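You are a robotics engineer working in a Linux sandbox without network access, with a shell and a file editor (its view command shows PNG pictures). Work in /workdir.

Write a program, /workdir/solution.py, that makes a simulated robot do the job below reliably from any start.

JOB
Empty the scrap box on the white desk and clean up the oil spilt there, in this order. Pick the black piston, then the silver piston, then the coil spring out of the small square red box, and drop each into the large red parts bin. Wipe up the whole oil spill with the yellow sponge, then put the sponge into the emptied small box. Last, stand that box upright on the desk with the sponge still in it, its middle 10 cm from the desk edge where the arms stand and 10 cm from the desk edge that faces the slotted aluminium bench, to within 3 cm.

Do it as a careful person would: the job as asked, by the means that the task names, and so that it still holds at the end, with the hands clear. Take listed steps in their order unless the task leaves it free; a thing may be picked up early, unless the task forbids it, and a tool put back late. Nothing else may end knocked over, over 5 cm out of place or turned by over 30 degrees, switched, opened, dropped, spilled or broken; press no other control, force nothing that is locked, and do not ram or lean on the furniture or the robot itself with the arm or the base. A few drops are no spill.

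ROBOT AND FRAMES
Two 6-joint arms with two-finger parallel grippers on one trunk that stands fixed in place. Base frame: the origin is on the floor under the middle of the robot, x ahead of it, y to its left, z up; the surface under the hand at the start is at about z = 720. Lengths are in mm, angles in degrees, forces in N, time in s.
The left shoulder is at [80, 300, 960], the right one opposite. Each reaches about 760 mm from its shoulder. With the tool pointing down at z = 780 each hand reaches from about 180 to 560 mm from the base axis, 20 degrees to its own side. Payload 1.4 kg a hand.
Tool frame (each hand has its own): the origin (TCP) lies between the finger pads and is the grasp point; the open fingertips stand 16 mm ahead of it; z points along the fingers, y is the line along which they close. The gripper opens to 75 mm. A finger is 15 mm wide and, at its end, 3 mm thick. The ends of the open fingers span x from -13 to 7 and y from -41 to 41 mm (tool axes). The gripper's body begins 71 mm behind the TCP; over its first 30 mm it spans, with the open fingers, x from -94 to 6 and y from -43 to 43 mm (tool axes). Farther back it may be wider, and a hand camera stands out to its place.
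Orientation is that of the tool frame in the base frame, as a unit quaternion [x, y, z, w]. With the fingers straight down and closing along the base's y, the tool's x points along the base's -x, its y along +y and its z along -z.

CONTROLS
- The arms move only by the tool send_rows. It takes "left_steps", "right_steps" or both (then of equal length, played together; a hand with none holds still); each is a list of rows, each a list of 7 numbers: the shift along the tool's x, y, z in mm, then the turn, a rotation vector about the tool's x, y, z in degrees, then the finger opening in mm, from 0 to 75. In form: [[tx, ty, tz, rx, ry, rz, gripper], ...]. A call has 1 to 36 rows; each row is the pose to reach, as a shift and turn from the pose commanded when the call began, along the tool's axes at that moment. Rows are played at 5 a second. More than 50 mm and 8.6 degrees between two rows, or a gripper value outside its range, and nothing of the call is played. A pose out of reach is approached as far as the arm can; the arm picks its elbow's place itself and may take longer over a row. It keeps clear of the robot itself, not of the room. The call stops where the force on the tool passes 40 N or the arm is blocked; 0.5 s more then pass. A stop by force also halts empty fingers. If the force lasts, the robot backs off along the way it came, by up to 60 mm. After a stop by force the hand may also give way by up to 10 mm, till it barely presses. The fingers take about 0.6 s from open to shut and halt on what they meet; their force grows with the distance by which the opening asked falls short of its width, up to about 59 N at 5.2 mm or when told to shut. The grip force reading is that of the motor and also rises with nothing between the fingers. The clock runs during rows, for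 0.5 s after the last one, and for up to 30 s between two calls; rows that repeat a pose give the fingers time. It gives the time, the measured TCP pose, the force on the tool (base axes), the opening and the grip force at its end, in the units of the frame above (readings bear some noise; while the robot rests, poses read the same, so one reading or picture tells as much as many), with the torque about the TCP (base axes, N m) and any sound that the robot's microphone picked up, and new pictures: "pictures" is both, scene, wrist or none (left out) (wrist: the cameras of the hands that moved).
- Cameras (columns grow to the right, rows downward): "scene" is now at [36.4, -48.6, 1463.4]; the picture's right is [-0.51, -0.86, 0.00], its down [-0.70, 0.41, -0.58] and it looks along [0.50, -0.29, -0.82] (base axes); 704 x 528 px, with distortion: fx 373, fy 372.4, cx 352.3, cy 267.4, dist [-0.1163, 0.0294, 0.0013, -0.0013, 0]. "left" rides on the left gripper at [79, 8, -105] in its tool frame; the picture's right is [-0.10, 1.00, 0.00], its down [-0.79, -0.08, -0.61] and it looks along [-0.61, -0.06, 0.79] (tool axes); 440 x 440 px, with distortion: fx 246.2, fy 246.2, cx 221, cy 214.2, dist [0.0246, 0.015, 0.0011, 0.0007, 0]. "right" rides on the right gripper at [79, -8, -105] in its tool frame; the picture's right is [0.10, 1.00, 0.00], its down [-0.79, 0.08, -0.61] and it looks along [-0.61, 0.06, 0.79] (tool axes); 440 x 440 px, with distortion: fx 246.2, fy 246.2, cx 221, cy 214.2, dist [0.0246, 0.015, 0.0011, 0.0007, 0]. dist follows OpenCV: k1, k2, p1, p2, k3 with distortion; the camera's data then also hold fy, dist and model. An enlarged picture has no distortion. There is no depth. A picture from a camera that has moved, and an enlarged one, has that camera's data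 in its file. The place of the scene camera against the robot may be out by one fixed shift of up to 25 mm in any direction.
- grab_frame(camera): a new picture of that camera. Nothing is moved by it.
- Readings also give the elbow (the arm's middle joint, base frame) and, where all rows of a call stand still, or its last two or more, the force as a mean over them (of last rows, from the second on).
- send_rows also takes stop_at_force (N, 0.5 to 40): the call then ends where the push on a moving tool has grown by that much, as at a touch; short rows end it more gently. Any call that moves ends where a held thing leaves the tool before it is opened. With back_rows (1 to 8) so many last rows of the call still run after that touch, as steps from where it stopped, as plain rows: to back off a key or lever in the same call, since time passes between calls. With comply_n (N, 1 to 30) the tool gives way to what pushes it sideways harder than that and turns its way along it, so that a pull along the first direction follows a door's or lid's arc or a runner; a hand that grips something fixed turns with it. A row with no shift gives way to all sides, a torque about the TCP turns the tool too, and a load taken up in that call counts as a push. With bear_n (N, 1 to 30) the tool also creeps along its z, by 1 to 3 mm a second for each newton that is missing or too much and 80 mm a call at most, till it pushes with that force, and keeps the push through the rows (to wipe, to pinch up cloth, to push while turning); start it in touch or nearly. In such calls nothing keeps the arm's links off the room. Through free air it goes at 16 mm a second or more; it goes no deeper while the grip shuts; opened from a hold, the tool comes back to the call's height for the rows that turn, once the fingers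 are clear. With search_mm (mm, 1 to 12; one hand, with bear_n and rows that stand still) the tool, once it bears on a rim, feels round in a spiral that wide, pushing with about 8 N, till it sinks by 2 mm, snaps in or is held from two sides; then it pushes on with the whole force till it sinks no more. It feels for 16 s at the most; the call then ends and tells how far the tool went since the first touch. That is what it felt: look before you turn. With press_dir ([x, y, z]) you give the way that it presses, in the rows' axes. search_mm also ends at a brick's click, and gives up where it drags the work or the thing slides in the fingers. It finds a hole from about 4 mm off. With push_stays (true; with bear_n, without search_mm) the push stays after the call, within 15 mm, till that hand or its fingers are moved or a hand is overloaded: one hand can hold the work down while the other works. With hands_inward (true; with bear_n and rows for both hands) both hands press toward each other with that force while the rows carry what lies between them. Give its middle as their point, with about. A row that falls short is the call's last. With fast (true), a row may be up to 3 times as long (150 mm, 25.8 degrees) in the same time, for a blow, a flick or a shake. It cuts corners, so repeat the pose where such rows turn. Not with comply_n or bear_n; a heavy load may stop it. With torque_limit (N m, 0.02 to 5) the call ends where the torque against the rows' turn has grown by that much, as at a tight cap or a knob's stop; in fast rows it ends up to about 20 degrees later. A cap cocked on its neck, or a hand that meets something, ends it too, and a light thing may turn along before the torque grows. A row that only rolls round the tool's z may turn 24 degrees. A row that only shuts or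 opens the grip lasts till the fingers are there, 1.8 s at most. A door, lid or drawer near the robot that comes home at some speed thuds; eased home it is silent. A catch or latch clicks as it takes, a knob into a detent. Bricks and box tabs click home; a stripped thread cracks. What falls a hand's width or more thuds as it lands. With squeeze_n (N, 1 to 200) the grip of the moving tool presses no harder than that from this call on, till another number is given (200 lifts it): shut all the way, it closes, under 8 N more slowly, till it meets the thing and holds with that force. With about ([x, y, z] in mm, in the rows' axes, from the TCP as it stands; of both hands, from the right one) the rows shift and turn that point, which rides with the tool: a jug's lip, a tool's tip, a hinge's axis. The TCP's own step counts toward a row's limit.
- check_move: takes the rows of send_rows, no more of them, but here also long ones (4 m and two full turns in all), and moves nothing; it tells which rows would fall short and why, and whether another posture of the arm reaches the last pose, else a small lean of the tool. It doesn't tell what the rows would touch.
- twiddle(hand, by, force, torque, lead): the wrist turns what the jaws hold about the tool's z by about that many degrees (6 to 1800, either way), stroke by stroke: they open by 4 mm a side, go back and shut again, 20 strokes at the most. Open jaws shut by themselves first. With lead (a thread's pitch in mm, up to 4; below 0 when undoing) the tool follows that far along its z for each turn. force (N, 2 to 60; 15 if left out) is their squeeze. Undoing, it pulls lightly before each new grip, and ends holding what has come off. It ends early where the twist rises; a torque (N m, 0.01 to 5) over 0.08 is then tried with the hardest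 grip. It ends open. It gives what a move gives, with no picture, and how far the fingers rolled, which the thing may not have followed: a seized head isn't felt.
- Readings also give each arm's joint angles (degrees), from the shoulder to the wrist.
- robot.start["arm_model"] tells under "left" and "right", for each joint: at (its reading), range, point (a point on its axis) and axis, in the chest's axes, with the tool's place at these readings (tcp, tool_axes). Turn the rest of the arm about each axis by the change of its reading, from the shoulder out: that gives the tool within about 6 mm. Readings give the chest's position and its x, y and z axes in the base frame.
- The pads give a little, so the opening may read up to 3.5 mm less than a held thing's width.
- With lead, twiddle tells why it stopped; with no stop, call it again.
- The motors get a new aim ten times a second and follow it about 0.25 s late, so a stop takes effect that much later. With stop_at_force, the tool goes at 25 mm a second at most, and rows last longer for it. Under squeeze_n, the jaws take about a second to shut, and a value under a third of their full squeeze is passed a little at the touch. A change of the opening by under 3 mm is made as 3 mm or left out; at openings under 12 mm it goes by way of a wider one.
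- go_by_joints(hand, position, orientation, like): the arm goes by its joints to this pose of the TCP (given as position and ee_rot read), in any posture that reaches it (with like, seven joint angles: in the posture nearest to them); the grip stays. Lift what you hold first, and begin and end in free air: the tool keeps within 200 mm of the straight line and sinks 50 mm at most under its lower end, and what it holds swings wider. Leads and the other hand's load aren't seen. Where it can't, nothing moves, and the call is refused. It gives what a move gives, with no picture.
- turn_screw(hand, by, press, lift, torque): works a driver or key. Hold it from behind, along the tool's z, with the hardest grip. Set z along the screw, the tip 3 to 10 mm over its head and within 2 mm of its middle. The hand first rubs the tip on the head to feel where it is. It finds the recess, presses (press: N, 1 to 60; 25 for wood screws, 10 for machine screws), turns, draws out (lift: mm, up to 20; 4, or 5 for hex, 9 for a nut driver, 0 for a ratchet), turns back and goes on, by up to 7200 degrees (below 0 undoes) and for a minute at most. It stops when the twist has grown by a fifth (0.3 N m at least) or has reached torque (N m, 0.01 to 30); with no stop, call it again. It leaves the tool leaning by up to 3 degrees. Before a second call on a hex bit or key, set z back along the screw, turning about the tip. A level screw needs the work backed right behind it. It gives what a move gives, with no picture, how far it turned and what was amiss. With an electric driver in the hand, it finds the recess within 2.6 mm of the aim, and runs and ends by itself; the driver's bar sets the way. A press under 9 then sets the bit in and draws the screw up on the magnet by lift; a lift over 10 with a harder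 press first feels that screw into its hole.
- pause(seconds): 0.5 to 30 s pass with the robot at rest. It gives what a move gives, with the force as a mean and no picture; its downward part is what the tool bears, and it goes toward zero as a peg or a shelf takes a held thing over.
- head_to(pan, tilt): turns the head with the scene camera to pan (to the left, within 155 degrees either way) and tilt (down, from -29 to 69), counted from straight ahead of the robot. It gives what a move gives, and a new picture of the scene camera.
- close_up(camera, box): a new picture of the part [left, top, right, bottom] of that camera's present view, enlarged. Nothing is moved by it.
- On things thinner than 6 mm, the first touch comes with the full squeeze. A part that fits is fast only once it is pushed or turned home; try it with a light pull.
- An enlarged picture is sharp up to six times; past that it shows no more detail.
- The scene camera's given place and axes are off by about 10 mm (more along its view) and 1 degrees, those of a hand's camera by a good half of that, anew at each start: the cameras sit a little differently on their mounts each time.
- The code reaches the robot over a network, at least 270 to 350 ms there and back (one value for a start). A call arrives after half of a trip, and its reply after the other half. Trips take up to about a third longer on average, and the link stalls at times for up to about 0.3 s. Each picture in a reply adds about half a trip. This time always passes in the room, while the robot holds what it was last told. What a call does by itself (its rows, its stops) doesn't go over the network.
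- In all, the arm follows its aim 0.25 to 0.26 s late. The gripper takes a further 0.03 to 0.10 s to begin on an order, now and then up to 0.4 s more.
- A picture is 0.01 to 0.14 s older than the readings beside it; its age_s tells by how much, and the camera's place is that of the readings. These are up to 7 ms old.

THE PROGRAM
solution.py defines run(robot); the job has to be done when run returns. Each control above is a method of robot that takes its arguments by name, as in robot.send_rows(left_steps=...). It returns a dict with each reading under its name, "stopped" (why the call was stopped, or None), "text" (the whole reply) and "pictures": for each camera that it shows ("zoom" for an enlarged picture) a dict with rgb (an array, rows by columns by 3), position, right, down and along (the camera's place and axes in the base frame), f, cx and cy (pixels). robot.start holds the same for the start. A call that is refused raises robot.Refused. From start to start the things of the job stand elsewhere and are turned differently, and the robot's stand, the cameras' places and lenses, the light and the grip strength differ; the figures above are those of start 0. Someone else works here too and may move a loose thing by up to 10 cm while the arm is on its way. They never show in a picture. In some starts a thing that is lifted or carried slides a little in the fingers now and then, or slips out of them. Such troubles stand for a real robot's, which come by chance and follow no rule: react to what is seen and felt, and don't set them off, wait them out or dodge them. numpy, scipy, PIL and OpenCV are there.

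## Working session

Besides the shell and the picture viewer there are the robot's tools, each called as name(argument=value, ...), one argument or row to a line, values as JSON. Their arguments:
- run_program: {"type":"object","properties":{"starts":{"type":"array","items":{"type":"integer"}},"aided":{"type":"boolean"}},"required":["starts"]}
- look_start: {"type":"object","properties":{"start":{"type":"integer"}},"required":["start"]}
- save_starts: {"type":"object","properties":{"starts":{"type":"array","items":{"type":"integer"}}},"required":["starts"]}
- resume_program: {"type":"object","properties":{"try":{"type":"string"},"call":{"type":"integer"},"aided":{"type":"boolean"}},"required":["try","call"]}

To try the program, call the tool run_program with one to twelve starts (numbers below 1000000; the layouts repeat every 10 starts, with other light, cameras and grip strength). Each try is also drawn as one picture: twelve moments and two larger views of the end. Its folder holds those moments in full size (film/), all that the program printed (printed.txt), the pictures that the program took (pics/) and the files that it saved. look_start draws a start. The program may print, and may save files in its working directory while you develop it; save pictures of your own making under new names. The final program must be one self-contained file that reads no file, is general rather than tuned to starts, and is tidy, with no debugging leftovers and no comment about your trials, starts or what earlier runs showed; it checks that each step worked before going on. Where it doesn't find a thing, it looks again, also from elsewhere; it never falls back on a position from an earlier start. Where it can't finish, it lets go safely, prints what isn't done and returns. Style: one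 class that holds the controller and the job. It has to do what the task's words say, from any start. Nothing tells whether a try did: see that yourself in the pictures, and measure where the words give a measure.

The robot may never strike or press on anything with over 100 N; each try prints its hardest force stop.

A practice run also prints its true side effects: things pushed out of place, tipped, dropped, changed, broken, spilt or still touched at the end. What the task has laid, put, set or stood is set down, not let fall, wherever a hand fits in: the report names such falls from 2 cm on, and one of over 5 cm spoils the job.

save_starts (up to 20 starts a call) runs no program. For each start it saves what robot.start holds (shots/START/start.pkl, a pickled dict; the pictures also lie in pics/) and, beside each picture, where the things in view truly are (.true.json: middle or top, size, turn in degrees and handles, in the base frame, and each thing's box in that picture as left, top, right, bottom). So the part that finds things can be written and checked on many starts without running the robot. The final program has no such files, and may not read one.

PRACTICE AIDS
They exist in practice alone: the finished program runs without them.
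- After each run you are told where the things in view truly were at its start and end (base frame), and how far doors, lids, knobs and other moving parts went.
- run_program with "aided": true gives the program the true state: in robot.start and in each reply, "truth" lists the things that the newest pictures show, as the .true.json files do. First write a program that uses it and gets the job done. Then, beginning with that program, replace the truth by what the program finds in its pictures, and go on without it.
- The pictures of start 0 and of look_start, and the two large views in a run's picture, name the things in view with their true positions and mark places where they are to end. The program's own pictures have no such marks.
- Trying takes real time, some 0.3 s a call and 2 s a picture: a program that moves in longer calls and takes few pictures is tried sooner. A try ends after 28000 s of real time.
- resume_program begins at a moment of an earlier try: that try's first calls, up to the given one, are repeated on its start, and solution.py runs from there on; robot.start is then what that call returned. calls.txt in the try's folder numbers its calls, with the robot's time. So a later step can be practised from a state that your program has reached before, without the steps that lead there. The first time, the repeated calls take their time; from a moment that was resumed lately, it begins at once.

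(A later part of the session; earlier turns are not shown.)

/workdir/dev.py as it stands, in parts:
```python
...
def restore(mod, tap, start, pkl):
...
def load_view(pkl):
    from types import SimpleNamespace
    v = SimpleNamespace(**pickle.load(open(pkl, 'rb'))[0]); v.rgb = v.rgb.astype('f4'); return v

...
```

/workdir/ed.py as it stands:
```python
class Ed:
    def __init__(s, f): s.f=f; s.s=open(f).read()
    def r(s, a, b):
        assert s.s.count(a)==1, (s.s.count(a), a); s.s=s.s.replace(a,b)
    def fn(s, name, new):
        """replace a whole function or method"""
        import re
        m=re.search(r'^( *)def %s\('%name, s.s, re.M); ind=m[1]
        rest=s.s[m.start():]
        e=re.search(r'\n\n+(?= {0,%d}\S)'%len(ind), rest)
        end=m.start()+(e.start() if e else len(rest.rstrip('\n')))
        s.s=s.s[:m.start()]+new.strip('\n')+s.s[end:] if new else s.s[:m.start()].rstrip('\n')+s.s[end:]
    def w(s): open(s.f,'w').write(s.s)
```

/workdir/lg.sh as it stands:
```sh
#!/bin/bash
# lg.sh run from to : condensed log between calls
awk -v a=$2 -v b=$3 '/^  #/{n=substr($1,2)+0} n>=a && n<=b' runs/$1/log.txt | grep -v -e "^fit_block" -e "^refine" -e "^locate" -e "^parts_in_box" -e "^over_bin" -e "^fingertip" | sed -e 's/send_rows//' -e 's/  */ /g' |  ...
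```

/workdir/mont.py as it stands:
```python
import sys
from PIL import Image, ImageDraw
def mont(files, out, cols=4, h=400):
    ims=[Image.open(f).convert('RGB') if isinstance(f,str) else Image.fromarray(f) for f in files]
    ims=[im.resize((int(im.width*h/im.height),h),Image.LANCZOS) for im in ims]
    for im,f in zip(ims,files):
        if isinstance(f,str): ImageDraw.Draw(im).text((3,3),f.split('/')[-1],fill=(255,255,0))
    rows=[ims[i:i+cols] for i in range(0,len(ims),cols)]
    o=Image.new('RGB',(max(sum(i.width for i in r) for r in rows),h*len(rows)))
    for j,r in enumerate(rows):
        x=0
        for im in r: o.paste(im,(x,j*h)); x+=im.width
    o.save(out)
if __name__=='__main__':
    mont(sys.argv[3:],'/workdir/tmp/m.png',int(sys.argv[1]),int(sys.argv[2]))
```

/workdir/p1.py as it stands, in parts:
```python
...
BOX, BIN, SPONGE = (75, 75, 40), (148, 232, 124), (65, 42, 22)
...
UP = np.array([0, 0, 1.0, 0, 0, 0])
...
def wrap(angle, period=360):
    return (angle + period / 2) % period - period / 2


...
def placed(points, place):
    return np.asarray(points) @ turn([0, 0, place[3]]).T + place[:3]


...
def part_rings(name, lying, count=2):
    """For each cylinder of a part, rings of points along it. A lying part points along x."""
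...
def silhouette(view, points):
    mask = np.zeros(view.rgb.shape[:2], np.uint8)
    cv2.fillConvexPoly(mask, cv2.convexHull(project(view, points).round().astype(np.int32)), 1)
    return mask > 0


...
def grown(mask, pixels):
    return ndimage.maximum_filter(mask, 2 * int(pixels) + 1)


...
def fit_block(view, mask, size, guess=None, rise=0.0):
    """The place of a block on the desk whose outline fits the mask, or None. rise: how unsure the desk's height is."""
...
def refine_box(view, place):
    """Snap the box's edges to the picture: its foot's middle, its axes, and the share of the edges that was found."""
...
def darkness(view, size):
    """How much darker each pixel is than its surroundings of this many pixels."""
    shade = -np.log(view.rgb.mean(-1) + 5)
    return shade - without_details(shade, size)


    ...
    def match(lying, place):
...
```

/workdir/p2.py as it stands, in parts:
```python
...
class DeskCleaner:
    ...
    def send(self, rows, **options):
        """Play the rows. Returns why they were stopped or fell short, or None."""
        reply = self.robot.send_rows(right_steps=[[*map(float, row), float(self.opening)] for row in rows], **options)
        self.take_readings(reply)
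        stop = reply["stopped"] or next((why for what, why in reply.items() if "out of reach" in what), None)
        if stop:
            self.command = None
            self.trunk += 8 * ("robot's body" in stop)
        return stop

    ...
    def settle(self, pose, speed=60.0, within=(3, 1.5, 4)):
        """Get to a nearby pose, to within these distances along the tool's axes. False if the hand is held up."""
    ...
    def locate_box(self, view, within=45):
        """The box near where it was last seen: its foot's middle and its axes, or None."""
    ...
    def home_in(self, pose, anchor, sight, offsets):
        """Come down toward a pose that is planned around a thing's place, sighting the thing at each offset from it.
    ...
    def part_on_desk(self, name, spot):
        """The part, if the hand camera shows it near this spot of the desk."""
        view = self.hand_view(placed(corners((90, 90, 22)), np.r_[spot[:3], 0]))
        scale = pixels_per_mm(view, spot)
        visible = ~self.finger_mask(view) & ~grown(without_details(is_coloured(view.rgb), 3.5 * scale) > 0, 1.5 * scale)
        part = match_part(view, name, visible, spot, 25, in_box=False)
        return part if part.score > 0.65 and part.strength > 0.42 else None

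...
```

```bash
cd /workdir && awk -v a=138 -v b=178 '/^  #/{n=substr($1,2)+0} n>=a && n<=b' runs/030_start173/log.txt | grep -v -e "TRUTH sp" -e INHAND | sed -e 's/send_rows//' -e 's/  */ /g' | cut -c1-210 | head -110
```

```text
 #138 close_up right [153, 91, 352, 290]
sponge_in_hand() -> <(440, 440)>
sponge_sits_well() -> True
rim() -> <(208, 3)>
 #139 [20] t=343.4 p=[530.4, -278.1, 800.4] F=[0.7, -0.6, 1.6] w=18.0/7.0 
 move to [ 531.7 -279.3 795.6 -14.5 24. -0.2] err [-1.3 1.2 1.7 0.2 -0.2 0.3] True
 #140 close_up right [129, 11, 360, 243]
fit_block -> [ 529.3 -282.8 720.8 79.3]
refine_box -> ([ 529. -282.1 722.1], <(3, 3)>, 0.55)
locate_box(<view>, 44) -> ([ 529. -282.1 722.1], <(3, 3)>)
see_box True [ 527.6 -283.9 720. -10.5] rise -5.4 slant [1. 5.3 0. ]
 #141 [8] t=346.6 p=[518.8, -283.0, 798.3] F=[2.5, 0.6, -1.9] w=18.0/7.3 
 move to [ 521.1 -282.8 795.6 -10.5 24. -0.2] err [-2.3 -0.2 -2.7 -0.1 -0.4 -0.1] True
 #142 [7] t=348.9 p=[522.4, -282.5, 801.1] F=[-0.3, 0.7, -3.0] w=18.0/7.2 
 move to [ 521.1 -282.8 795.6 -10.5 24. -0.2] err [1.3 0.3 0.1 0.2 0.1 0.2] True
 #143 close_up right [127, 4, 366, 244]
fit_block -> [ 528.5 -285.8 719.8 -11. ]
refine_box -> ([ 528. -285.6 721.4], <(3, 3)>, 0.55)
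locate_box(<view>, 44) -> ([ 528. -285.6 721.4], <(3, 3)>)
see_box True [ 527.7 -285.7 720. -10.7] rise -6.8 slant [ 0.9 5.6 -0. ]
 #144 [7] t=351.8 p=[520.6, -285.0, 801.2] F=[4.3, 0.2, -1.5] w=18.0/6.6 
 move to [ 521.1 -284.7 795.6 -10.7 24. -0.2] err [-0.5 -0.3 -1.2 0.2 -0.2 -0.2] True
 #145 [10] t=354.7 p=[521.3, -284.8, 761.6] F=[0.7, 1.0, 1.3] w=18.0/6.6 
 TRUTH reject box [ 525. -287. 740. -102. 0.] -102.0
 move to [ 521.1 -284.7 753.6 -10.7 24. -0.2] err [ 0.2 -0.1 1.2 0. 0.2 0.3] True
 #146 close_up right [103, 33, 393, 323]
fit_block -> [ 523. -275.9 724.9 21. ]
refine_box -> ([ 521.2 -276.8 726.7], <(3, 3)>, 0.12)
locate_box(<view>, 44) -> None
see_box False [ 527.7 -285.7 720. -10.7] rise -6.8 slant [ 0.9 5.6 -0. ]
home_in([ 531.7 -279.3 747.6 -14.5 24. -0.2], [ 538.2 -280.7 720. -14.5], fn, ([ 0. 0. 48. 0. 0. 0.], [0. 0. 6. 0. 0. 0.])) -> None
 #147 [8] t=357.8 p=[521.0, -284.0, 776.4] F=[0.5, 0.1, -2.4] w=18.0/6.8 
 move to [ 521.5 -284.7 771.4 -10.8 24.2 0.2] err [-0.5 0.7 -1.8 -0.1 -0.1 -0. ] True
 #148 close_up right [111, 24, 379, 292]
fit_block -> [ 529.2 -285.9 718.3 -11.2]
refine_box -> ([ 528.7 -286. 719.3], <(3, 3)>, 0.56)
locate_box(<view>, 44) -> ([ 528.7 -286. 719.3], <(3, 3)>)
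see_box True [ 529. -285.7 720. -10.7] rise -6.1 slant [1.3 5.2 0. ]
 #149 [9] t=361.2 p=[521.3, -284.4, 811.1] F=[-0.4, 0.3, -2.5] w=18.0/7.3 
 move to [ 521.2 -283.9 805. -10.9 24.5 0.6] err [ 0.1 -0.5 -0. 0. -0.1 -0. ] True
leave_box() -> None
lower_into_box() -> None
free_spots() -> [[ 455.2 -386.7]
 [ 455.2 -366.7]
 [ 475.2 -386.7]]
plan_set_down([[ 455.2 -386.7]
 [ 455.2 -366.7]
 [ 475.2 -386.7]], [ 380. -480.]) -> [ 448.8 -385.5 743.6 -12.4 24. -0.2]
 #150 [15] t=365.4 p=[449.3, -385.1, 776.1] F=[0.5, 0.9, 2.1] w=18.0/6.9 
 move to [ 448.8 -385.5 768.6 -12.4 24. -0.2] err [0.5 0.4 1.4 0.1 0.4 0.1] True
 #151 close_up scene [129, 112, 608, 472]
fit_block -> [ 784.6 -126.4 720. 192.9]
fit_block -> [ 538.7 -280.8 720. 75.5]
survey() -> <view>
sponge_in_box(<view>) -> False
 #152 close_up right [153, 91, 352, 290]
sponge_in_hand() -> <(440, 440)>
sponge_sits_well() -> True
rim() -> <(208, 3)>
 #153 [17] t=371.4 p=[533.8, -278.8, 804.8] F=[0.4, -0.3, 1.5] w=18.0/7.1 
 move to [ 532.3 -279.4 795.6 -14.5 24. -0.2] err [1.5 0.6 3.1 0.1 0.2 0.2] True
 #154 close_up right [127, 2, 364, 239]
fit_block -> [ 528.5 -284.1 718.4 -10.4]
refine_box -> ([ 527.9 -284. 719.4], <(3, 3)>, 0.57)
locate_box(<view>, 44) -> ([ 527.9 -284. 719.4], <(3, 3)>)
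see_box True [ 527.8 -284.1 720. 79.5] rise -5.5 slant [1.2 5.3 0. ]
 #155 [8] t=374.6 p=[520.4, -283.2, 798.0] F=[5.4, 0.7, -2.0] w=18.0/6.6 
 move to [ 521.3 -283.1 795.6 -10.5 24. -0.2] err [-0.9 -0.1 -3.1 -0.4 -0.2 -0.2] True
 #156 close_up right [128, 13, 367, 251]
fit_block -> [ 529.5 -286. 720. -10.7]
refine_box -> ([ 528.9 -285.8 720.8], <(3, 3)>, 0.52)
locate_box(<view>, 44) -> ([ 528.9 -285.8 720.8], <(3, 3)>)
see_box True [ 528.8 -286.3 720. 79.4] rise -6.4 slant [ 0.8 5.4 -0. ]
 #157 [7] t=377.6 p=[521.2, -285.8, 799.9] F=[0.2, 0.9, -2.8] w=18.0/7.1 
 move to [ 522.3 -285.3 795.6 -10.6 24. -0.2] err [-1.1 -0.5 -2. 0. -0.2 -0.3] True
 #158 [10] t=380.4 p=[524.5, -285.5, 763.7] F=[0.3, 0.0, 2.0] w=18.0/7.1 
 TRUTH reject box [ 529. -288. 740. -102. 0.] -102.0
 move to [ 522.3 -285.3 753.6 -10.6 24. -0.2] err [ 2.2 -0.2 3.8 0. 0.3 -0. ] True
 #159 [7] t=382.7 p=[523.4, -284.9, 761.6] F=[1.2, -0.1, 0.6] w=18.0/7.0 
 move to [ 522.3 -285.3 753.6 -10.6 24. -0.2] err [ 1.1 0.4 1.7 0.1 0.2 -0.1] True
 #160 close_up right [101, 30, 393, 322]
fit_block -> [ 525.8 -275.6 725. 21.2]
refine_box -> ([ 526.1 -274.9 726.3], <(3, 3)>, 0.25)
locate_box(<view>, 44) -> None
see_box False [ 528.8 -286.3 720. 79.4] rise -6.4 slant [ 0.8 5.4 -0. ]
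home_in([ 532.3 -279.4 747.6 -14.5 24. -0.2], [ 538.7 -280.8 720. 75.5], fn, ([ 0. 0. 48. 0. 0. 0.], [0. 0. 6. 0. 0. 0.])) -> None
 #161 [8] t=385.8 p=[521.7, -284.8, 774.3] F=[-1.1, -1.0, -2.4] w=18.0/6.7 
 TRUTH reject box [ 525. -287. 740. -102. 0.] -102.0
 move to [ 523.6 -284.6 771.8 -10.6 24.3 -0.1] err [-1.9 -0.2 -3.8 0.1 -0.5 -0.1] True
 #162 close_up right [112, 27, 381, 295]
fit_block -> [ 530. -286.2 718.6 79.2]
refine_box -> ([ 529.6 -286.4 719.6], <(3, 3)>, 0.57)
locate_box(<view>, 44) -> ([ 529.6 -286.4 719.6], <(3, 3)>)
see_box True [ 529.7 -286. 720. 79.4] rise -6.0 slant [1.3 5.2 0. ]
 #163 [9] t=389.2 p=[520.7, -285.5, 809.2] F=[0.1, -0.4, -2.3] w=18.0/6.8 
 move to [ 521.7 -284.7 805. -10.5 23.9 0.4] err [-1. -0.8 -1.8 -0. -0.1 -0.1] True
leave_box() -> None
lower_into_box() -> None
free_spots() -> <(8, 2)>
plan_set_down(<(8, 2)>, [ 380. -480.]) -> [ 448.7 -485.7 743.6 -10.3 24. -0.2]
 #164 [18] t=393.9 p=[451.7, -485.8, 777.7] F=[-0.2, 1.6, 1.8] w=18.0/6.7 
 move to [ 448.7 -485.7 768.6 -10.3 24. -0.2] err [ 3. -0.1 3.1 -0.2 0.5 -0.1] True
 #165 close_up scene [129, 112, 608, 472]
fit_block -> [ 784.6 -126.3 720. 192.9]
fit_block -> [ 539.6 -281.4 720. -14.2]
survey() -> <view>
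sponge_in_box(<view>) -> False
 #166 close_up right [153, 91, 352, 290]
sponge_in_hand() -> <(440, 440)>
sponge_sits_well() -> True
```

```bash
cd /workdir && python3 summ.py runs/030_start178; ./lg.sh 030_start178 26 50 200 | head -90
```

```text
030_start178 179 P D found#48 - - - P D - P D - STOP#123:left S W sits L B down
 #26 [2] t=50.6 p=[446.3, -274.4, 803.3] F=[-4.7, -1.5, 0.6] w=16.1/0.1 
 #27 [23] t=56.1 p=[445.0, -301.7, 787.7] F=[3.4, 2.1, -1.1] w=16.1/0.1 
 move to [ 446.2 -302.3 792. 82.3 0. -7. ] err [-1.2 0.6 -1.7 -0.1 0.2 0.3] True
 #28 close_up right [160, 81, 360, 281]
see_box True [ 435.1 -282.1 720. -6. ] rise -1.8 slant [ 0.4 3. -0. ]
match_part -> (black piston, False, [ 449.1 -301.6 724. 0. ], 0.95, 0.94)
match_part -> (silver piston, False, [ 416.6 -296.6 724. 0. ], 0.59, 0.32)
match_part -> (coil spring, False, [ 416.6 -296.6 724. 0. ], 0.96, 0.95)
match_part -> (black piston, False, [ 449.1 -301.6 724. 0. ], 0.95, 0.94)
match_part -> (silver piston, False, [ 420.1 -264.6 724. 0. ], 0.53, 0.23)
match_part -> (silver piston, False, [ 420.1 -264.6 724. 0. ], 0.53, 0.22)
 #29 [7] t=60.0 p=[445.9, -300.7, 792.8] F=[1.2, 0.8, -1.7] w=16.1/0.1 
 move to [ 446.4 -300.6 792. 82.1 0. -7. ] err [-0.5 -0.1 -1. -0.1 -0.2 0.2] True
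 #30 [8] t=62.4 p=[446.2, -299.6, 769.9] F=[-0.2, 0.9, 2.0] w=16.1/0.0 
 move to [ 446.4 -300.6 767.3 82.1 0. -7. ] err [-0.2 1. 0.8 0.4 0.3 0.1] True
 #31 close_up right [147, 80, 380, 314]
see_box True [ 434.9 -282. 720. -5.9] rise -0.9 slant [ 0.4 3.2 -0. ]
match_part -> (black piston, False, [ 448.9 -299.5 724. 0. ], 0.88, 0.78)
match_part -> (silver piston, False, [ 418.9 -297.5 724. 0. ], 0.60, 0.34)
match_part -> (coil spring, False, [ 416.4 -296.5 724. 0. ], 0.95, 0.98)
match_part -> (black piston, False, [ 448.9 -299.5 724. 0. ], 0.88, 0.78)
match_part -> (silver piston, False, [ 418.4 -281. 724. 0. ], 0.18, 0.06)
match_part -> (silver piston, False, [ 418.4 -281. 724. 0. ], 0.18, 0.06)
home_in([ 448.2 -302.6 750.4 82.3 0. -7. ], [ 434.8 -283.8 720. -5.7], fn, ([-2.1 0.3 41.6 0. 0. 0. ], [-2.1 0.3 16.9 0. 0. 0. ])) -> [ 448.3 -300.8 750.4 82.1 0. -7. ]
 #32 [10] t=66.9 p=[448.3, -300.7, 751.1] F=[-3.0, 0.0, 1.2] w=16.1/0.2 
 move to [ 448.3 -300.8 750.4 82.1 0. -7. ] err [-0. 0.1 -0.2 -0.2 -0.1 0. ] True
 #33 [2] t=68.6 p=[450.1, -300.8, 751.4] F=[-3.7, -0.3, 0.8] w=6.6/34.5 
 TRUTH large piston [ 447. -305. 736. 0. 7.] 81.0
take_hold(black piston, [ 449.8 -301.3 724. 0. ], <(72, 3)>) -> True
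 #34 [8] t=71.0 p=[449.0, -301.3, 766.5] F=[-0.2, 0.0, -2.8] w=6.6/34.7 
 TRUTH large piston [ 446. -305. 750. 0. 7.] 81.0
 INHAND large piston [ 4.1 5.3 15.8]
 move to [ 450.1 -300.8 767.5 81.9 0.1 -7.3] err [-1.1 -0.5 -1.9 0. -0.1 0.2] True
 #35 close_up right [152, 84, 389, 321]
see_box True [ 434.9 -282.6 720. -6.4] rise -2.7 slant [ 0.4 4.3 -0. ]
 #36 [9] t=74.4 p=[448.1, -301.5, 807.7] F=[-0.4, -0.5, -2.0] w=6.6/34.8 
 TRUTH large piston [ 446. -305. 791. 0. 7.] 81.0
 INHAND large piston [ 3.8 4.5 16.1]
 move to [ 448.6 -301.5 805. 81.9 -0.1 -6. ] err [-0.5 0. 0. 0.1 -0. 0. ] True
leave_box() -> None
pick_part((black piston, False, [ 449.8 -301.3 724. 0. ], 0.89, 0.77), ((silver piston, False, [ 419.3 -265.3 724. 0. ], 0.94, 0.87), (coil spring, False, [ 416.3 -297.8 724. 0. ], 0.91, 0.87)), ([ 44
plan_drop() -> [ 716.7 -156. 864.3 14.1 55. 0. ]
 #37 [30] t=82.1 p=[717.1, -156.3, 906.5] F=[-8.4, -2.4, 0.6] w=6.6/34.8 
 TRUTH large piston [ 728. -159. 885. 0. 55.] 14.0
 INHAND large piston [13.6 -4.8 19.5]
 move to [ 716.7 -156. 899. 14.1 55. 0. ] err [ 0.4 -0.3 4.8 0.1 0.5 0. ] True
 #38 close_up scene [126, 111, 611, 474]
bin_stays() -> True
 #39 [9] t=85.3 p=[717.4, -156.4, 869.2] F=[0.1, 0.5, 1.8] w=6.6/34.1 
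 TRUTH large piston [ 728. -160. 848. 0. 55.] 14.0
 INHAND large piston [13.5 -5.5 19. ]
 move to [ 716.7 -156. 864.3 14.1 55. 0. ] err [ 0.7 -0.4 2.2 -0.2 0.2 -0. ] True
 #40 close_up scene [126, 111, 611, 474]
bin_stays() -> True
 #41 [2] t=87.4 p=[716.6, -156.1, 866.3] F=[0.2, -0.4, 1.1] w=34.5/0.1 ['heard: thud']
 TRUTH large piston [ 758. -192. 731. 0. 109.] 29.0
 #42 [9] t=90.0 p=[716.1, -156.1, 893.4] F=[1.2, -0.3, -2.8] w=34.5/0.1 
 TRUTH large piston [ 761. -191. 731. 0. 109.] 31.0
 move to [ 716.6 -156.1 899. 13.8 55. 0. ] err [-0.5 0. -8.3 0. -0.5 0.1] True
 #43 [7] t=92.2 p=[716.3, -156.6, 895.7] F=[0.4, -0.2, -2.3] w=34.5/0.1 
 move to [ 716.6 -156.1 899. 13.8 55. 0. ] err [-0.3 -0.5 -6. -0. -0.6 -0. ] True
 #44 [7] t=94.5 p=[716.7, -155.1, 899.5] F=[4.6, 1.1, -1.8] w=34.5/0.1 
 move to [ 716.6 -156.1 899. 13.8 55. 0. ] err [ 0.1 1. -2.2 0.3 0. 0.1] True
drop_into_bin() -> True
 #45 [23] t=99.9 p=[301.4, -419.3, 965.5] F=[1.5, 0.7, -2.1] w=34.5/0.1 
 move to [ 300. -420. 960. -25. 15. 0.] err [1.4 0.7 2.8 0.1 0.7 0.2] True
 #46 close_up scene [126, 111, 611, 474]
sponge_in_box(<view>) -> False
survey() -> <view>
stray_spots(<view>) -> ([ 555.5 -397.5 720. ])
 #47 [26] t=107.0 p=[563.9, -360.2, 813.5] F=[-8.2, 0.8, -0.8] w=34.5/0.0 
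 move to [ 563.8 -360.6 806.7 63.9 0. 0. ] err [ 0.1 0.4 4.1 -0. 0.6 -0.3] True
look_at([ 555.5 -397.5 720. ], 35, 0) -> True
 #48 close_up right [114, 0, 300, 186]
match_part -> (black piston, False, [ 563. -376. 720. 0.], 0.82, 0.86)
part_on_desk(black piston, [ 555.5 -397.5 720. ]) -> (black piston, False, [ 563. -376. 720. 0.], 0.82, 0.86)
search_desk(black piston, 0) -> (black piston, False, [ 563. -376. 720. 0.], 0.82, 0.86)
 #49 [18] t=112.2 p=[446.2, -274.7, 808.5] F=[2.3, 0.0, -1.2] w=34.5/0.1 
 move to [ 446.9 -274.7 806.7 2.4 0. 0. ] err [-0.7 0. -0.9 -0.2 -0. 0.1] True
look_at([ 433.4 -284.1 720. -11. ], 58, 0) -> True
 #50 close_up right [115, 8, 332, 225]
see_box True [ 435.6 -283.9 720. -5.8] rise 1.7 slant [1.3 3. 0. ]
look_into_box(0) -> <view>
match_part -> (black piston, False, [ 399.6 -319.9 724. 0. ], 0.00, 0.00)
match_part -> (silver piston, False, [ 420.6 -265.4 724. 0. ], 0.92, 0.82)
match_part -> (coil spring, False, [ 417.1 -297.9 724. 0. ], 0.90, 0.87)
match_part -> (black piston, False, [ 399.6 -319.9 724. 0. ], 0.00, 0.00)
match_part -> (coil spring, False, [ 417.1 -297.9 724. 0. ], 0.90, 0.87)
match_part -> (black piston, False, [ 399.6 -319.9 724. 0. ], 0.00, 0.00)
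```

```bash
cd /workdir && ls runs/030_start178/v00* ; python3 mont.py 3 500 runs/030_start178/v003.jpg runs/030_start178/v046.jpg runs/030_start178/v048.jpg; ./lg.sh 030_start178 50 72 200 | grep -v match_part | head -70
```

```text
runs/030_start178/v004.jpg
runs/030_start178/v004.pkl
runs/030_start178/v007.jpg
runs/030_start178/v007.pkl
runs/030_start178/v009.jpg
runs/030_start178/v009.pkl
 #50 close_up right [115, 8, 332, 225]
see_box True [ 435.6 -283.9 720. -5.8] rise 1.7 slant [1.3 3. 0. ]
look_into_box(0) -> <view>
 #51 [15] t=117.5 p=[300.9, -418.9, 959.1] F=[1.5, -0.8, -0.9] w=34.5/0.0 
 move to [ 300. -420. 960. -25. 15. 0.] err [ 0.9 1.1 0.8 0.2 -0.1 -0.2] True
 #52 close_up scene [126, 111, 611, 474]
sponge_in_box(<view>) -> False
survey() -> <view>
stray_spots(<view>) -> ([ 848.4 -428. 720. ])
look_at([ 848.4 -428. 720. ], 35, 0) -> False
search_desk(black piston, 0) -> None
 #53 [28] t=124.9 p=[428.9, -268.2, 806.1] F=[-2.5, -0.5, 1.1] w=34.5/0.0 
 move to [ 427.8 -268.7 806.7 77.4 0. 0. ] err [ 1.1 0.5 1.1 -0.2 0.3 -0.1] True
look_at([ 433.4 -284.1 720. -11. ], 58, 70) -> True
 #54 close_up right [111, 15, 320, 225]
see_box True [ 436.1 -277.7 720. -5.7] rise 0.1 slant [ 1.1 3.4 -0. ]
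look_into_box(70) -> <view>
 #55 [28] t=133.2 p=[299.2, -419.7, 961.4] F=[1.7, 0.2, -0.9] w=34.5/0.1 
 move to [ 300. -420. 960. -25. 15. 0.] err [-0.8 0.3 1.5 0. 0.1 -0. ] True
 #56 close_up scene [126, 111, 611, 474]
sponge_in_box(<view>) -> False
survey() -> <view>
stray_spots(<view>) -> ()
 #57 [27] t=140.4 p=[484.9, -282.7, 807.1] F=[-3.7, -0.7, 1.1] w=34.5/0.1 
 move to [ 486.6 -282.5 806.7 72.3 0. 0. ] err [-1.7 -0.2 0.5 0.1 0.1 0.2] True
look_at([ 483.8 -320.3 720. ], 35, 70) -> True
 #58 close_up right [112, 0, 289, 177]
part_on_desk(black piston, [ 483.8 -320.3 720. ]) -> None
 #59 [11] t=144.2 p=[449.2, -146.3, 806.8] F=[-3.8, -3.0, -0.3] w=34.5/0.0 
 move to [ 449.4 -146.2 806.7 91.4 0. 0. ] err [-0.2 -0.1 0.2 -0.3 -0. 0. ] True
look_at([ 459.1 -182.8 720. ], 35, 70) -> True
 #60 close_up right [132, 0, 308, 175]
part_on_desk(black piston, [ 459.1 -182.8 720. ]) -> None
search_desk(black piston, 70) -> None
 #61 [36] t=152.9 p=[446.0, -292.6, 804.8] F=[3.8, 0.1, -1.5] w=34.5/0.1 
 #62 [1] t=154.0 p=[445.6, -293.8, 805.7] F=[-0.4, 0.0, -2.6] w=34.5/0.0 
 move to [ 446. -294.6 806.7 -72.6 0. 0. ] err [-0.4 0.8 -0.9 0.3 -0.1 -0.2] True
look_at([ 433.4 -284.1 720. -10.8], 58, -70) -> True
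 #63 close_up right [102, 0, 334, 231]
see_box True [ 431. -289.2 720. -6. ] rise 1.1 slant [1.1 2.7 0. ]
look_into_box(-70) -> <view>
 #64 [18] t=159.9 p=[301.7, -420.2, 960.2] F=[0.5, 0.2, -0.7] w=34.5/0.1 
 move to [ 300. -420. 960. -25. 15. 0.] err [ 1.7 -0.2 1.3 -0. 0.6 0.1] True
 #65 close_up scene [126, 111, 611, 474]
sponge_in_box(<view>) -> False
survey() -> <view>
stray_spots(<view>) -> ()
 #66 [19] t=165.6 p=[499.1, -355.6, 806.0] F=[-4.2, 0.7, 0.2] w=34.5/0.2 
 move to [ 500.2 -354.4 806.7 -77.7 0. 0. ] err [-1.1 -1.2 0.4 0.1 -0. -0. ] True
look_at([ 483.7 -320.3 720. ], 35, -70) -> True
 #67 close_up right [135, 0, 319, 184]
part_on_desk(black piston, [ 483.7 -320.3 720. ]) -> None
 #68 [11] t=169.5 p=[486.7, -209.5, 805.1] F=[-5.5, 0.3, 0.0] w=34.5/0.0 
 move to [ 485.8 -209.7 806.7 -58.6 0. 0. ] err [ 0.9 0.2 -0.5 -0.6 -0.1 -0.1] True
look_at([ 459.1 -182.8 720. ], 35, -70) -> True
 #69 close_up right [116, 0, 317, 201]
part_on_desk(black piston, [ 459.1 -182.8 720. ]) -> None
search_desk(black piston, -70) -> None
scrap_part(black piston) -> None
 #70 [18] t=174.8 p=[447.2, -273.1, 803.5] F=[1.9, 1.1, -0.9] w=34.5/0.0 
 move to [ 446.8 -274.7 806.7 2.4 0. 0. ] err [ 0.4 1.6 -2.1 0.3 -0.2 0.4] True
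look_at([ 433.4 -284.1 720. -10.7], 58, 0) -> True
 #71 close_up right [110, 4, 331, 225]
see_box True [ 435.5 -286. 720. -6. ] rise 2.1 slant [1.2 2.9 0. ]
look_into_box(0) -> <view>
rim() -> <(208, 3)>
plan_pinch((silver piston, False, [ 420.5 -267.5 724. 0. ], 0.92, 0.80), ((coil spring, False, [ 417. -300. 724. 0.], 0.88, 0.80)), ()) -> ([ 418.8 -268.6 750.4 -9.9 0. 7. ], 16.00)
 #72 [2] t=178.3 p=[446.2, -273.6, 803.2] F=[0.1, -0.7, -1.4] w=15.6/0.0 Traceback (most recent call last):
  File "/workdir/mont.py", line 15, in <module>
    mont(sys.argv[3:],'/workdir/tmp/m.png',int(sys.argv[1]),int(sys.argv[2]))
    ~~~~^^^^^^^^^^^^^^^^^^^^^^^^^^^^^^^^^^^^^^^^^^^^^^^^^^^^^^^^^^^^^^^^^^^^^
  File "/workdir/mont.py", line 4, in mont
    ims=[Image.open(f).convert('RGB') if isinstance(f,str) else Image.fromarray(f) for f in files]
         ~~~~~~~~~~^^^
    fp = builtins.open(filename, "rb")
FileNotFoundError: [Errno 2] No such file or directory: 'runs/030_start178/v003.jpg'
```

View /workdir/tmp/m.png

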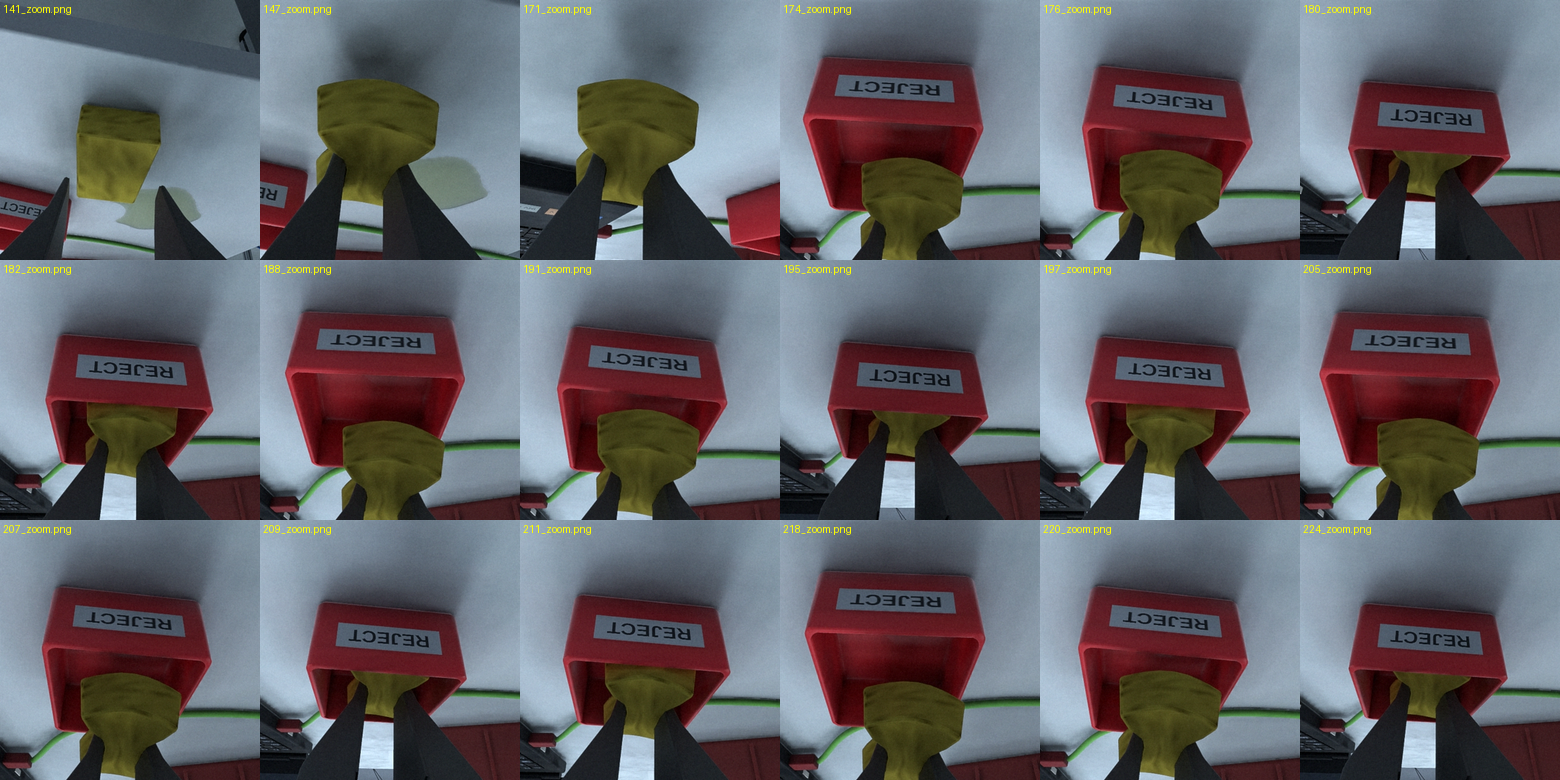

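```bash
cd /workdir && python3 mont.py 3 480 runs/030_start178/v004.jpg runs/030_start178/v046.jpg runs/030_start178/v048.jpg; sed -n 50,80p dev.py; ls tmp/*.py
```

```text
        if callable(fn) and not name.startswith('_') and name not in skip: setattr(C, name, wrapf(name, fn, True))
    for name in ('fit_block', 'refine_box', 'match_part'): mod[name] = wrapf(name, mod[name], False)
    return tap, log

def state(job):
    from types import SimpleNamespace
    return {x: SimpleNamespace(**{**vars(v), 'rgb': v.rgb.shape if 'camera' in x else v.rgb.clip(0, 255).astype('u1')}) if hasattr(v, 'rgb') else v for x, v in vars(job).items() if x != 'robot' and not callable(v)}
def restore(mod, tap, start, pkl):
    from types import SimpleNamespace
    job = mod['DeskCleaner'](SimpleNamespace(start=pickle.load(open(f'/workdir/shots/{start % 10}/start.pkl', 'rb'))))
    for x, v in pickle.load(open(pkl, 'rb'))[1].items():
        if hasattr(v, 'rgb'): v.rgb = np.zeros(v.rgb, 'f4') if isinstance(v.rgb, tuple) else v.rgb.astype('f4')
        setattr(job, x, v)
    job.robot = tap
    if tap is not None: job.take_readings(tap.pause(seconds=0.5))
    return job
def load_view(pkl):
    from types import SimpleNamespace
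    v = SimpleNamespace(**pickle.load(open(pkl, 'rb'))[0]); v.rgb = v.rgb.astype('f4'); return v

def watch_hold(mod, job, tap):
    """Log where the held thing truly is in the tool's axes."""
    note = tap.note
    def more(o):
        note(o)
        name = {'black piston': 'large piston', 'silver piston': 'small piston', 'box': 'reject box'}.get(job.held, job.held)
        if name and 'right_position' in o:
            for t in o.get('truth', []):
                if t['name'] == name and t['centre'][1] < 150:
                    R = mod['Rotation'].from_quat(o['right_ee_rot']).as_matrix()
                    tap.log(f'   INHAND {name} {(np.array(t["centre"]) - o["right_position"]) @ R}')
tmp/an1.py
tmp/an10.py
tmp/an2.py
tmp/an3.py
tmp/an4.py
tmp/an5.py
tmp/an6.py
tmp/an7.py
tmp/an8.py
tmp/an9.py
tmp/e.py
tmp/faint.py
tmp/fing.py
tmp/p1_a.py
tmp/p1_old.py
tmp/p2_a.py
tmp/p2_before_gap.py
tmp/p2_before_stroke.py
tmp/p2_old.py
tmp/probe.py
tmp/sol_v1.py
tmp/sol_v2.py
tmp/t1.py
tmp/t114.py
tmp/t2.py
tmp/t3.py
tmp/t4.py
tmp/t5.py
tmp/t6.py
tmp/t7.py
tmp/t8.py
tmp/t_oil.py
tmp/tgrid.py
tmp/tprobe.py
tmp/tstrokes.py
tmp/ttrail.py
tmp/ttrunk.py
```

View /workdir/tmp/m.png

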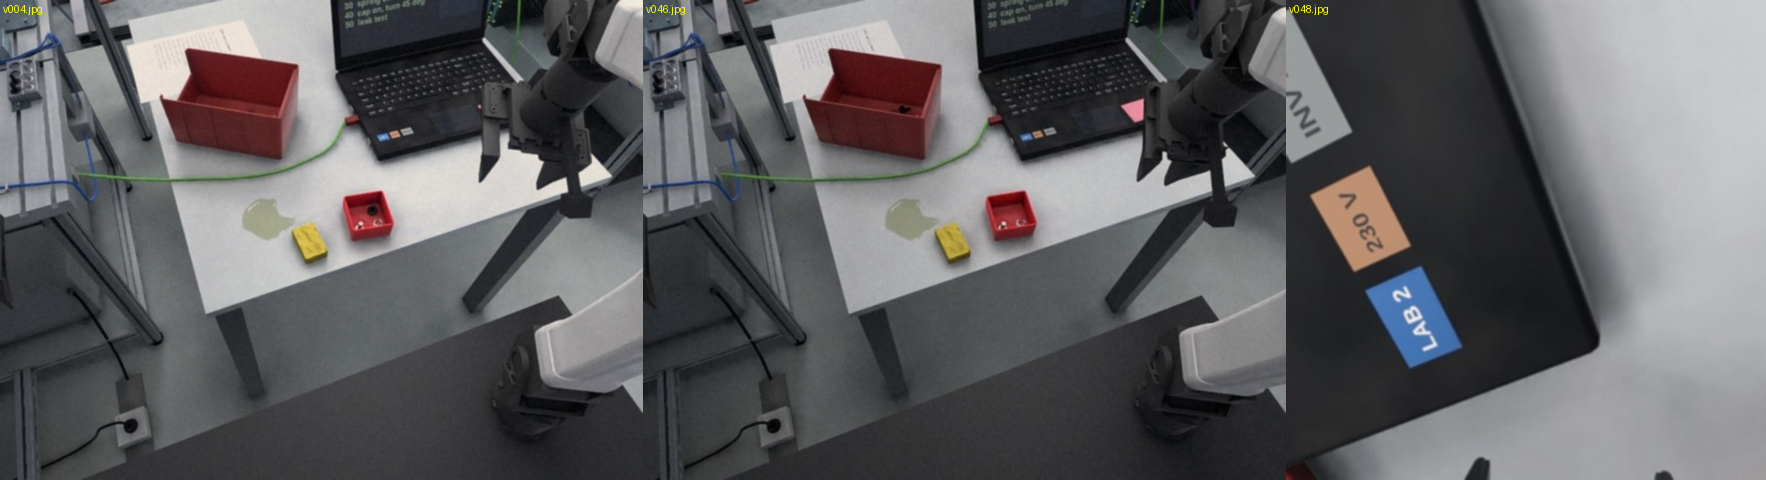

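```bash
cd /workdir && cp p1.py tmp/p1_v2.py && cp p2.py tmp/p2_v2.py && python3 - <<'E'
from ed import Ed
e=Ed('p1.py')
e.r('''    fits = [least_squares(misfit, start, loss="soft_l1", max_nfev=25).x for start in starts]
    fits += [] if guess is None else [guess * [1, 1, 0, 1]]
''','''    fits = (least_squares(misfit, start, loss="soft_l1", max_nfev=25).x for start in starts) if guess is None else [guess * [1, 1, 0, 1]]
''')
e.w()
e=Ed('p2.py')
e.r('''        place = fit_block(view, red, BOX, guess=self.box, rise=8.0)
        if place is None:
            return None
        place[3] = self.box[3] + wrap(place[3] - self.box[3], 90)
        foot, axes, share = refine_box(view, place)
        return (foot, axes) if share > 0.35 and axes[2, 2] > 0.98 else None
''','''        found, most = None, 0.35
        for guess in (self.box, None):
            place = fit_block(view, red, BOX, guess, rise=8.0)
            if place is not None:
                foot, axes, share = refine_box(view, np.r_[place[:3], self.box[3] + wrap(place[3] - self.box[3], 90)])
                if share > most and axes[2, 2] > 0.98:
                    found, most = (foot, axes), share
        return found
''')
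e.w()
E
cat > tmp/tseebox.py <<'E'
import sys,glob,re,pickle,numpy as np
sys.path.insert(0,'/workdir'); import dev
from multiprocessing import Pool
np.set_printoptions(precision=1,suppress=True,linewidth=200)
mod={}; exec(open('p1.py').read()+open('p2.py').read(),mod)
cases=[]
for r in sorted(glob.glob('runs/02[0-9]_*')+glob.glob('runs/03*')):
    try: L=open(r+'/log.txt').read().split('\n')
    except: continue
    n=0;w=44
    for l in L:
        m=re.match(r'  #(\d+) close_up',l)
        if m: n=int(m[1])
        m=re.match(r'locate_box\(<view>, (\d+)',l)
        if m: w=int(m[1])
        if l.startswith('see_box'): cases.append((r,n,w,l.split()[1]))
print(len(cases), sum(c[3]=='False' for c in cases))
def f(c):
    r,n,w,ok=c
    p=f'{r}/v{n:03d}.pkl'
    try: job=dev.restore(mod,None,int(r.split('start')[1]),p)
    except Exception as e: return c,str(e)
    v=dev.load_view(p)
    res=job.locate_box(v,w)
    return c,(None if res is None else (res[0]-job.box[:3],))
if __name__=='__main__':
    with Pool(4) as P:
        for c,res in P.imap(f,[c for c in cases if c[3]=='False']): print(c,res)
E
python3 tmp/tseebox.py
```

```text
1490 8
('runs/030_start173', 146, 44, 'False') (array([ 1.8, -1.1, -1.9]),)
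('runs/030_start173', 160, 44, 'False') (array([ 3.3, -0.3, -1.6]),)
('runs/030_start173', 173, 44, 'False') (array([ 3.4,  0.6, -1.4]),)
('runs/030_start173', 186, 44, 'False') (array([ 3.2, -1.5, -1.2]),)
('runs/030_start173', 200, 44, 'False') (array([ 2. , -0.5, -1.9]),)
('runs/030_start173', 212, 44, 'False') (array([ 3.6, -1. , -1.4]),)
('runs/030_start173', 226, 44, 'False') (array([ 3.8,  0.6, -1.5]),)
('runs/030_start173', 240, 44, 'False') (array([ 3.6,  0.9, -1.4]),)
```

```bash
cd /workdir && python3 - <<'E'
from ed import Ed
e=Ed('p2.py')
e.r('''        if self.home_in(poses[choice], self.box, self.sight_box, [48 * UP, lowest]) is not None:
''','''        pose = self.home_in(poses[choice], self.box, self.sight_box, [48 * UP])
        if pose is not None and self.settle(pose + lowest):
''')
e.r('''        return part if part.score > 0.65 and part.strength > 0.42 else None
''','''        shape, light = part_silhouette(view, part), view.rgb.mean(-1)
        around = light[grown(shape, 7 * scale) & ~grown(shape, 3 * scale) & visible]
        free = (around > 0.3 * np.percentile(light, 90)).sum() > 0.7 * around.size      # no corner of a larger, dark thing
        return part if free and part.score > 0.65 and part.strength > 0.42 else None
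''')
e.r('''                shape = silhouette(view, placed(part_rings(part.name, part.lying).reshape(-1, 3), part.place))
                visible &= ~ndimage.binary_dilation(shape, iterations=int(scale) + 1)
''','''                visible &= ~ndimage.binary_dilation(part_silhouette(view, part), iterations=int(scale) + 1)
''')
e.r('new = darkness(view, 40 * scale) - grown(','new = darkness(view, 40 * scale) - 1.2 * grown(')
e.w()
e=Ed('p1.py')
e.r('''def white_balance(rgb):''','''def part_silhouette(view, part):
    return silhouette(view, placed(part_rings(part.name, part.lying).reshape(-1, 3), part.place))


def white_balance(rgb):''')
e.w()
E
cat > tmp/tdesk.py <<'E'
import sys,glob,re,pickle,numpy as np
sys.path.insert(0,'/workdir'); import dev
from multiprocessing import Pool
np.set_printoptions(precision=1,suppress=True,linewidth=200)
mod={}; exec(open('p1.py').read()+open('p2.py').read().replace("        return part if free and","        self.dbg=((around > 0.3 * np.percentile(light, 90)).mean(),part.score,part.strength)\n        return part if free and"),mod)
cases=[]
for r in sorted(glob.glob('runs/0*')):
    try: L=open(r+'/log.txt').read().split('\n')
    except: continue
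    n=0
    for l in L:
        m=re.match(r'  #(\d+) close_up',l)
        if m: n=int(m[1])
        m=re.match(r'part_on_desk\(([a-z ]*), \[(.*?)\]\) -> (.*)',l)
        if m: cases.append((r,n,m[1],np.array(m[2].split(),float),m[3]!='None'))
print(len(cases))
def f(c):
    r,n,name,spot,ok=c
    p=f'{r}/v{n:03d}.pkl'
    try:
        job=dev.restore(mod,None,int(r.split('start')[1]),p)
        v=dev.load_view(p); job.hand_view=lambda pts: v
        res=job.part_on_desk(name,spot)
    except Exception as e: return c,str(e)[:30],None
    return c,res is not None,np.round(job.dbg,2).tolist()
if __name__=='__main__':
    with Pool(4) as P:
        for c,res,d in P.imap(f,cases):
            if d and (c[4] or res or d[1]>0.55): print(c[0][5:],c[1],c[2],c[4],res,d)
E
python3 tmp/tdesk.py
```

```text
219
012_start21 36 black piston True True [1.0, 0.94, 0.87]
012_start21 39 black piston True True [1.0, 0.93, 0.86]
012_start21 42 black piston True True [1.0, 0.92, 0.84]
012_start21 75 silver piston True True [1.0, 0.93, 0.71]
012_start21 80 silver piston True True [1.0, 0.87, 0.72]
012_start21 82 silver piston True True [1.0, 0.7, 0.58]
012_start21 86 silver piston True True [1.0, 0.8, 0.63]
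012_start21 93 silver piston True True [1.0, 0.93, 0.69]
012_start21 96 silver piston True True [1.0, 0.82, 0.66]
012_start21 101 silver piston True True [1.0, 0.81, 0.65]
012_start21 103 silver piston True True [1.0, 0.82, 0.7]
012_start21 105 silver piston True True [1.0, 0.87, 0.73]
012_start21 163 coil spring True False [1.0, 0.46, 0.25]
012_start21 167 coil spring True False [1.0, 0.17, 0.04]
012_start21 169 coil spring True False [1.0, 0.12, 0.03]
012_start21 171 coil spring True False [1.0, 0.13, 0.03]
012_start21 173 coil spring True False [1.0, 0.2, 0.05]
012_start21 175 coil spring True False [1.0, 0.16, 0.04]
012_start21 199 coil spring True False [1.0, 0.26, 0.08]
012_start21 202 coil spring True False [1.0, 0.09, 0.02]
012_start21 206 coil spring True False [1.0, 0.13, 0.03]
012_start22 41 black piston True True [1.0, 0.95, 0.89]
012_start22 46 black piston True True [1.0, 0.95, 0.9]
012_start22 50 black piston True True [1.0, 0.95, 0.9]
012_start22 120 coil spring True True [1.0, 0.8, 0.48]
012_start22 123 coil spring True True [1.0, 0.88, 0.73]
012_start22 125 coil spring True True [1.0, 0.88, 0.73]
012_start22 132 coil spring True True [1.0, 0.83, 0.62]
012_start22 135 coil spring True True [1.0, 0.87, 0.66]
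012_start22 137 coil spring True True [1.0, 0.89, 0.72]
012_start22 139 coil spring True True [1.0, 0.85, 0.65]
012_start22 146 coil spring True True [1.0, 0.79, 0.47]
012_start22 149 coil spring True True [1.0, 0.85, 0.68]
012_start22 151 coil spring True True [1.0, 0.88, 0.72]
012_start22 153 coil spring True True [1.0, 0.88, 0.73]
012_start22 160 coil spring True True [1.0, 0.81, 0.49]
012_start22 163 coil spring True True [1.0, 0.89, 0.74]
012_start22 170 coil spring True True [1.0, 0.84, 0.62]
012_start22 173 coil spring True True [1.0, 0.89, 0.75]
012_start22 175 coil spring True True [1.0, 0.87, 0.68]
012_start22 177 coil spring True True [1.0, 0.86, 0.65]
012_start22 184 coil spring True True [1.0, 0.8, 0.45]
012_start22 187 coil spring True True [1.0, 0.85, 0.66]
012_start22 189 coil spring True True [1.0, 0.86, 0.69]
012_start22 191 coil spring True True [1.0, 0.87, 0.72]
012_start22 193 coil spring True True [1.0, 0.83, 0.65]
012_start22 200 coil spring True True [1.0, 0.78, 0.44]
012_start22 203 coil spring True True [1.0, 0.89, 0.73]
012_start22 205 coil spring True True [1.0, 0.88, 0.73]
012_start23 37 black piston True True [1.0, 0.94, 0.91]
012_start23 40 black piston True True [1.0, 0.92, 0.87]
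012_start23 50 black piston True True [1.0, 0.94, 0.89]
012_start23 55 black piston True True [1.0, 0.92, 0.87]
012_start23 59 black piston True True [1.0, 0.94, 0.91]
012_start23 62 black piston True True [1.0, 0.94, 0.93]
012_start23 152 coil spring True True [1.0, 0.95, 0.93]
017_start55 71 silver piston False False [1.0, 0.62, 0.23]
020_start104 60 silver piston False False [1.0, 0.59, 0.24]
021_start30 98 silver piston False False [1.0, 0.66, 0.32]
021_start30 124 coil spring True True [1.0, 0.76, 0.42]
021_start30 128 coil spring True True [1.0, 0.85, 0.56]
021_start30 130 coil spring True True [1.0, 0.87, 0.66]
021_start31 100 silver piston True True [1.0, 0.94, 0.73]
021_start31 103 silver piston True True [1.0, 0.9, 0.67]
021_start31 105 silver piston True True [1.0, 0.88, 0.68]
021_start31 119 silver piston False False [1.0, 0.58, 0.25]
021_start32 84 silver piston False False [1.0, 0.7, 0.29]
021_start32 86 silver piston False False [1.0, 0.65, 0.28]
021_start32 92 silver piston False False [1.0, 0.69, 0.36]
021_start32 94 silver piston False False [1.0, 0.67, 0.2]
021_start32 96 silver piston True True [1.0, 0.93, 0.85]
021_start32 99 silver piston True True [1.0, 0.81, 0.67]
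021_start32 102 silver piston True True [1.0, 0.84, 0.6]
021_start32 117 silver piston False False [0.91, 0.77, 0.32]
021_start32 119 silver piston False False [1.0, 0.68, 0.3]
021_start34 39 black piston True True [1.0, 0.92, 0.91]
021_start34 45 black piston True True [1.0, 0.95, 0.94]
021_start34 52 black piston True True [0.91, 0.92, 0.9]
021_start34 70 black piston True True [1.0, 0.91, 0.81]
021_start34 75 black piston True True [1.0, 0.92, 0.88]
021_start34 77 black piston True True [1.0, 0.92, 0.89]
021_start34 80 black piston True True [1.0, 0.95, 0.91]
021_start34 134 silver piston False False [1.0, 0.68, 0.35]
021_start37 39 black piston True True [1.0, 0.88, 0.72]
021_start37 42 black piston True True [1.0, 0.92, 0.83]
021_start37 45 black piston True True [1.0, 0.91, 0.81]
021_start37 103 silver piston False False [1.0, 0.62, 0.23]
021_start39 40 black piston True True [1.0, 0.9, 0.8]
021_start39 43 black piston True True [1.0, 0.93, 0.88]
021_start39 45 black piston True True [1.0, 0.92, 0.85]
021_start39 99 silver piston True True [1.0, 0.81, 0.82]
021_start39 102 silver piston False False [1.0, 0.59, 0.58]
021_start39 127 silver piston True True [1.0, 0.74, 0.72]
021_start39 133 silver piston True True [1.0, 0.74, 0.68]
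021_start39 136 silver piston True True [1.0, 0.65, 0.67]
021_start39 138 silver piston False False [1.0, 0.64, 0.64]
021_start39 145 silver piston True True [1.0, 0.75, 0.69]
021_start39 148 silver piston True True [1.0, 0.78, 0.8]
021_start39 151 silver piston True True [1.0, 0.75, 0.77]
021_start39 166 silver piston False False [1.0, 0.64, 0.24]
022_start114 58 silver piston False False [1.0, 0.62, 0.26]
023_start114 58 silver piston False False [1.0, 0.59, 0.25]
023_start124 69 silver piston False False [1.0, 0.61, 0.22]
023_start125 65 silver piston False False [1.0, 0.62, 0.32]
023_start134 61 silver piston False False [1.0, 0.57, 0.21]
026_start130 59 silver piston False False [1.0, 0.63, 0.22]
027_start114 59 silver piston False False [1.0, 0.59, 0.24]
027_start135 76 silver piston False False [1.0, 0.62, 0.25]
027_start150 58 silver piston False False [1.0, 0.61, 0.33]
028_start153 71 silver piston False False [1.0, 0.64, 0.33]
028_start160 65 silver piston False False [1.0, 0.63, 0.24]
030_start178 48 black piston True False [0.41, 0.82, 0.86]<string>:1063: RuntimeWarning: Mean of empty slice.
numpy/_core/_methods.py:144: RuntimeWarning: invalid value encountered in scalar divide
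  ret = ret.dtype.type(ret / rcount)
<string>:1063: RuntimeWarning: Mean of empty slice.
numpy/_core/_methods.py:144: RuntimeWarning: invalid value encountered in scalar divide
  ret = ret.dtype.type(ret / rcount)
<string>:1063: RuntimeWarning: Mean of empty slice.
numpy/_core/_methods.py:144: RuntimeWarning: invalid value encountered in scalar divide
  ret = ret.dtype.type(ret / rcount)
```

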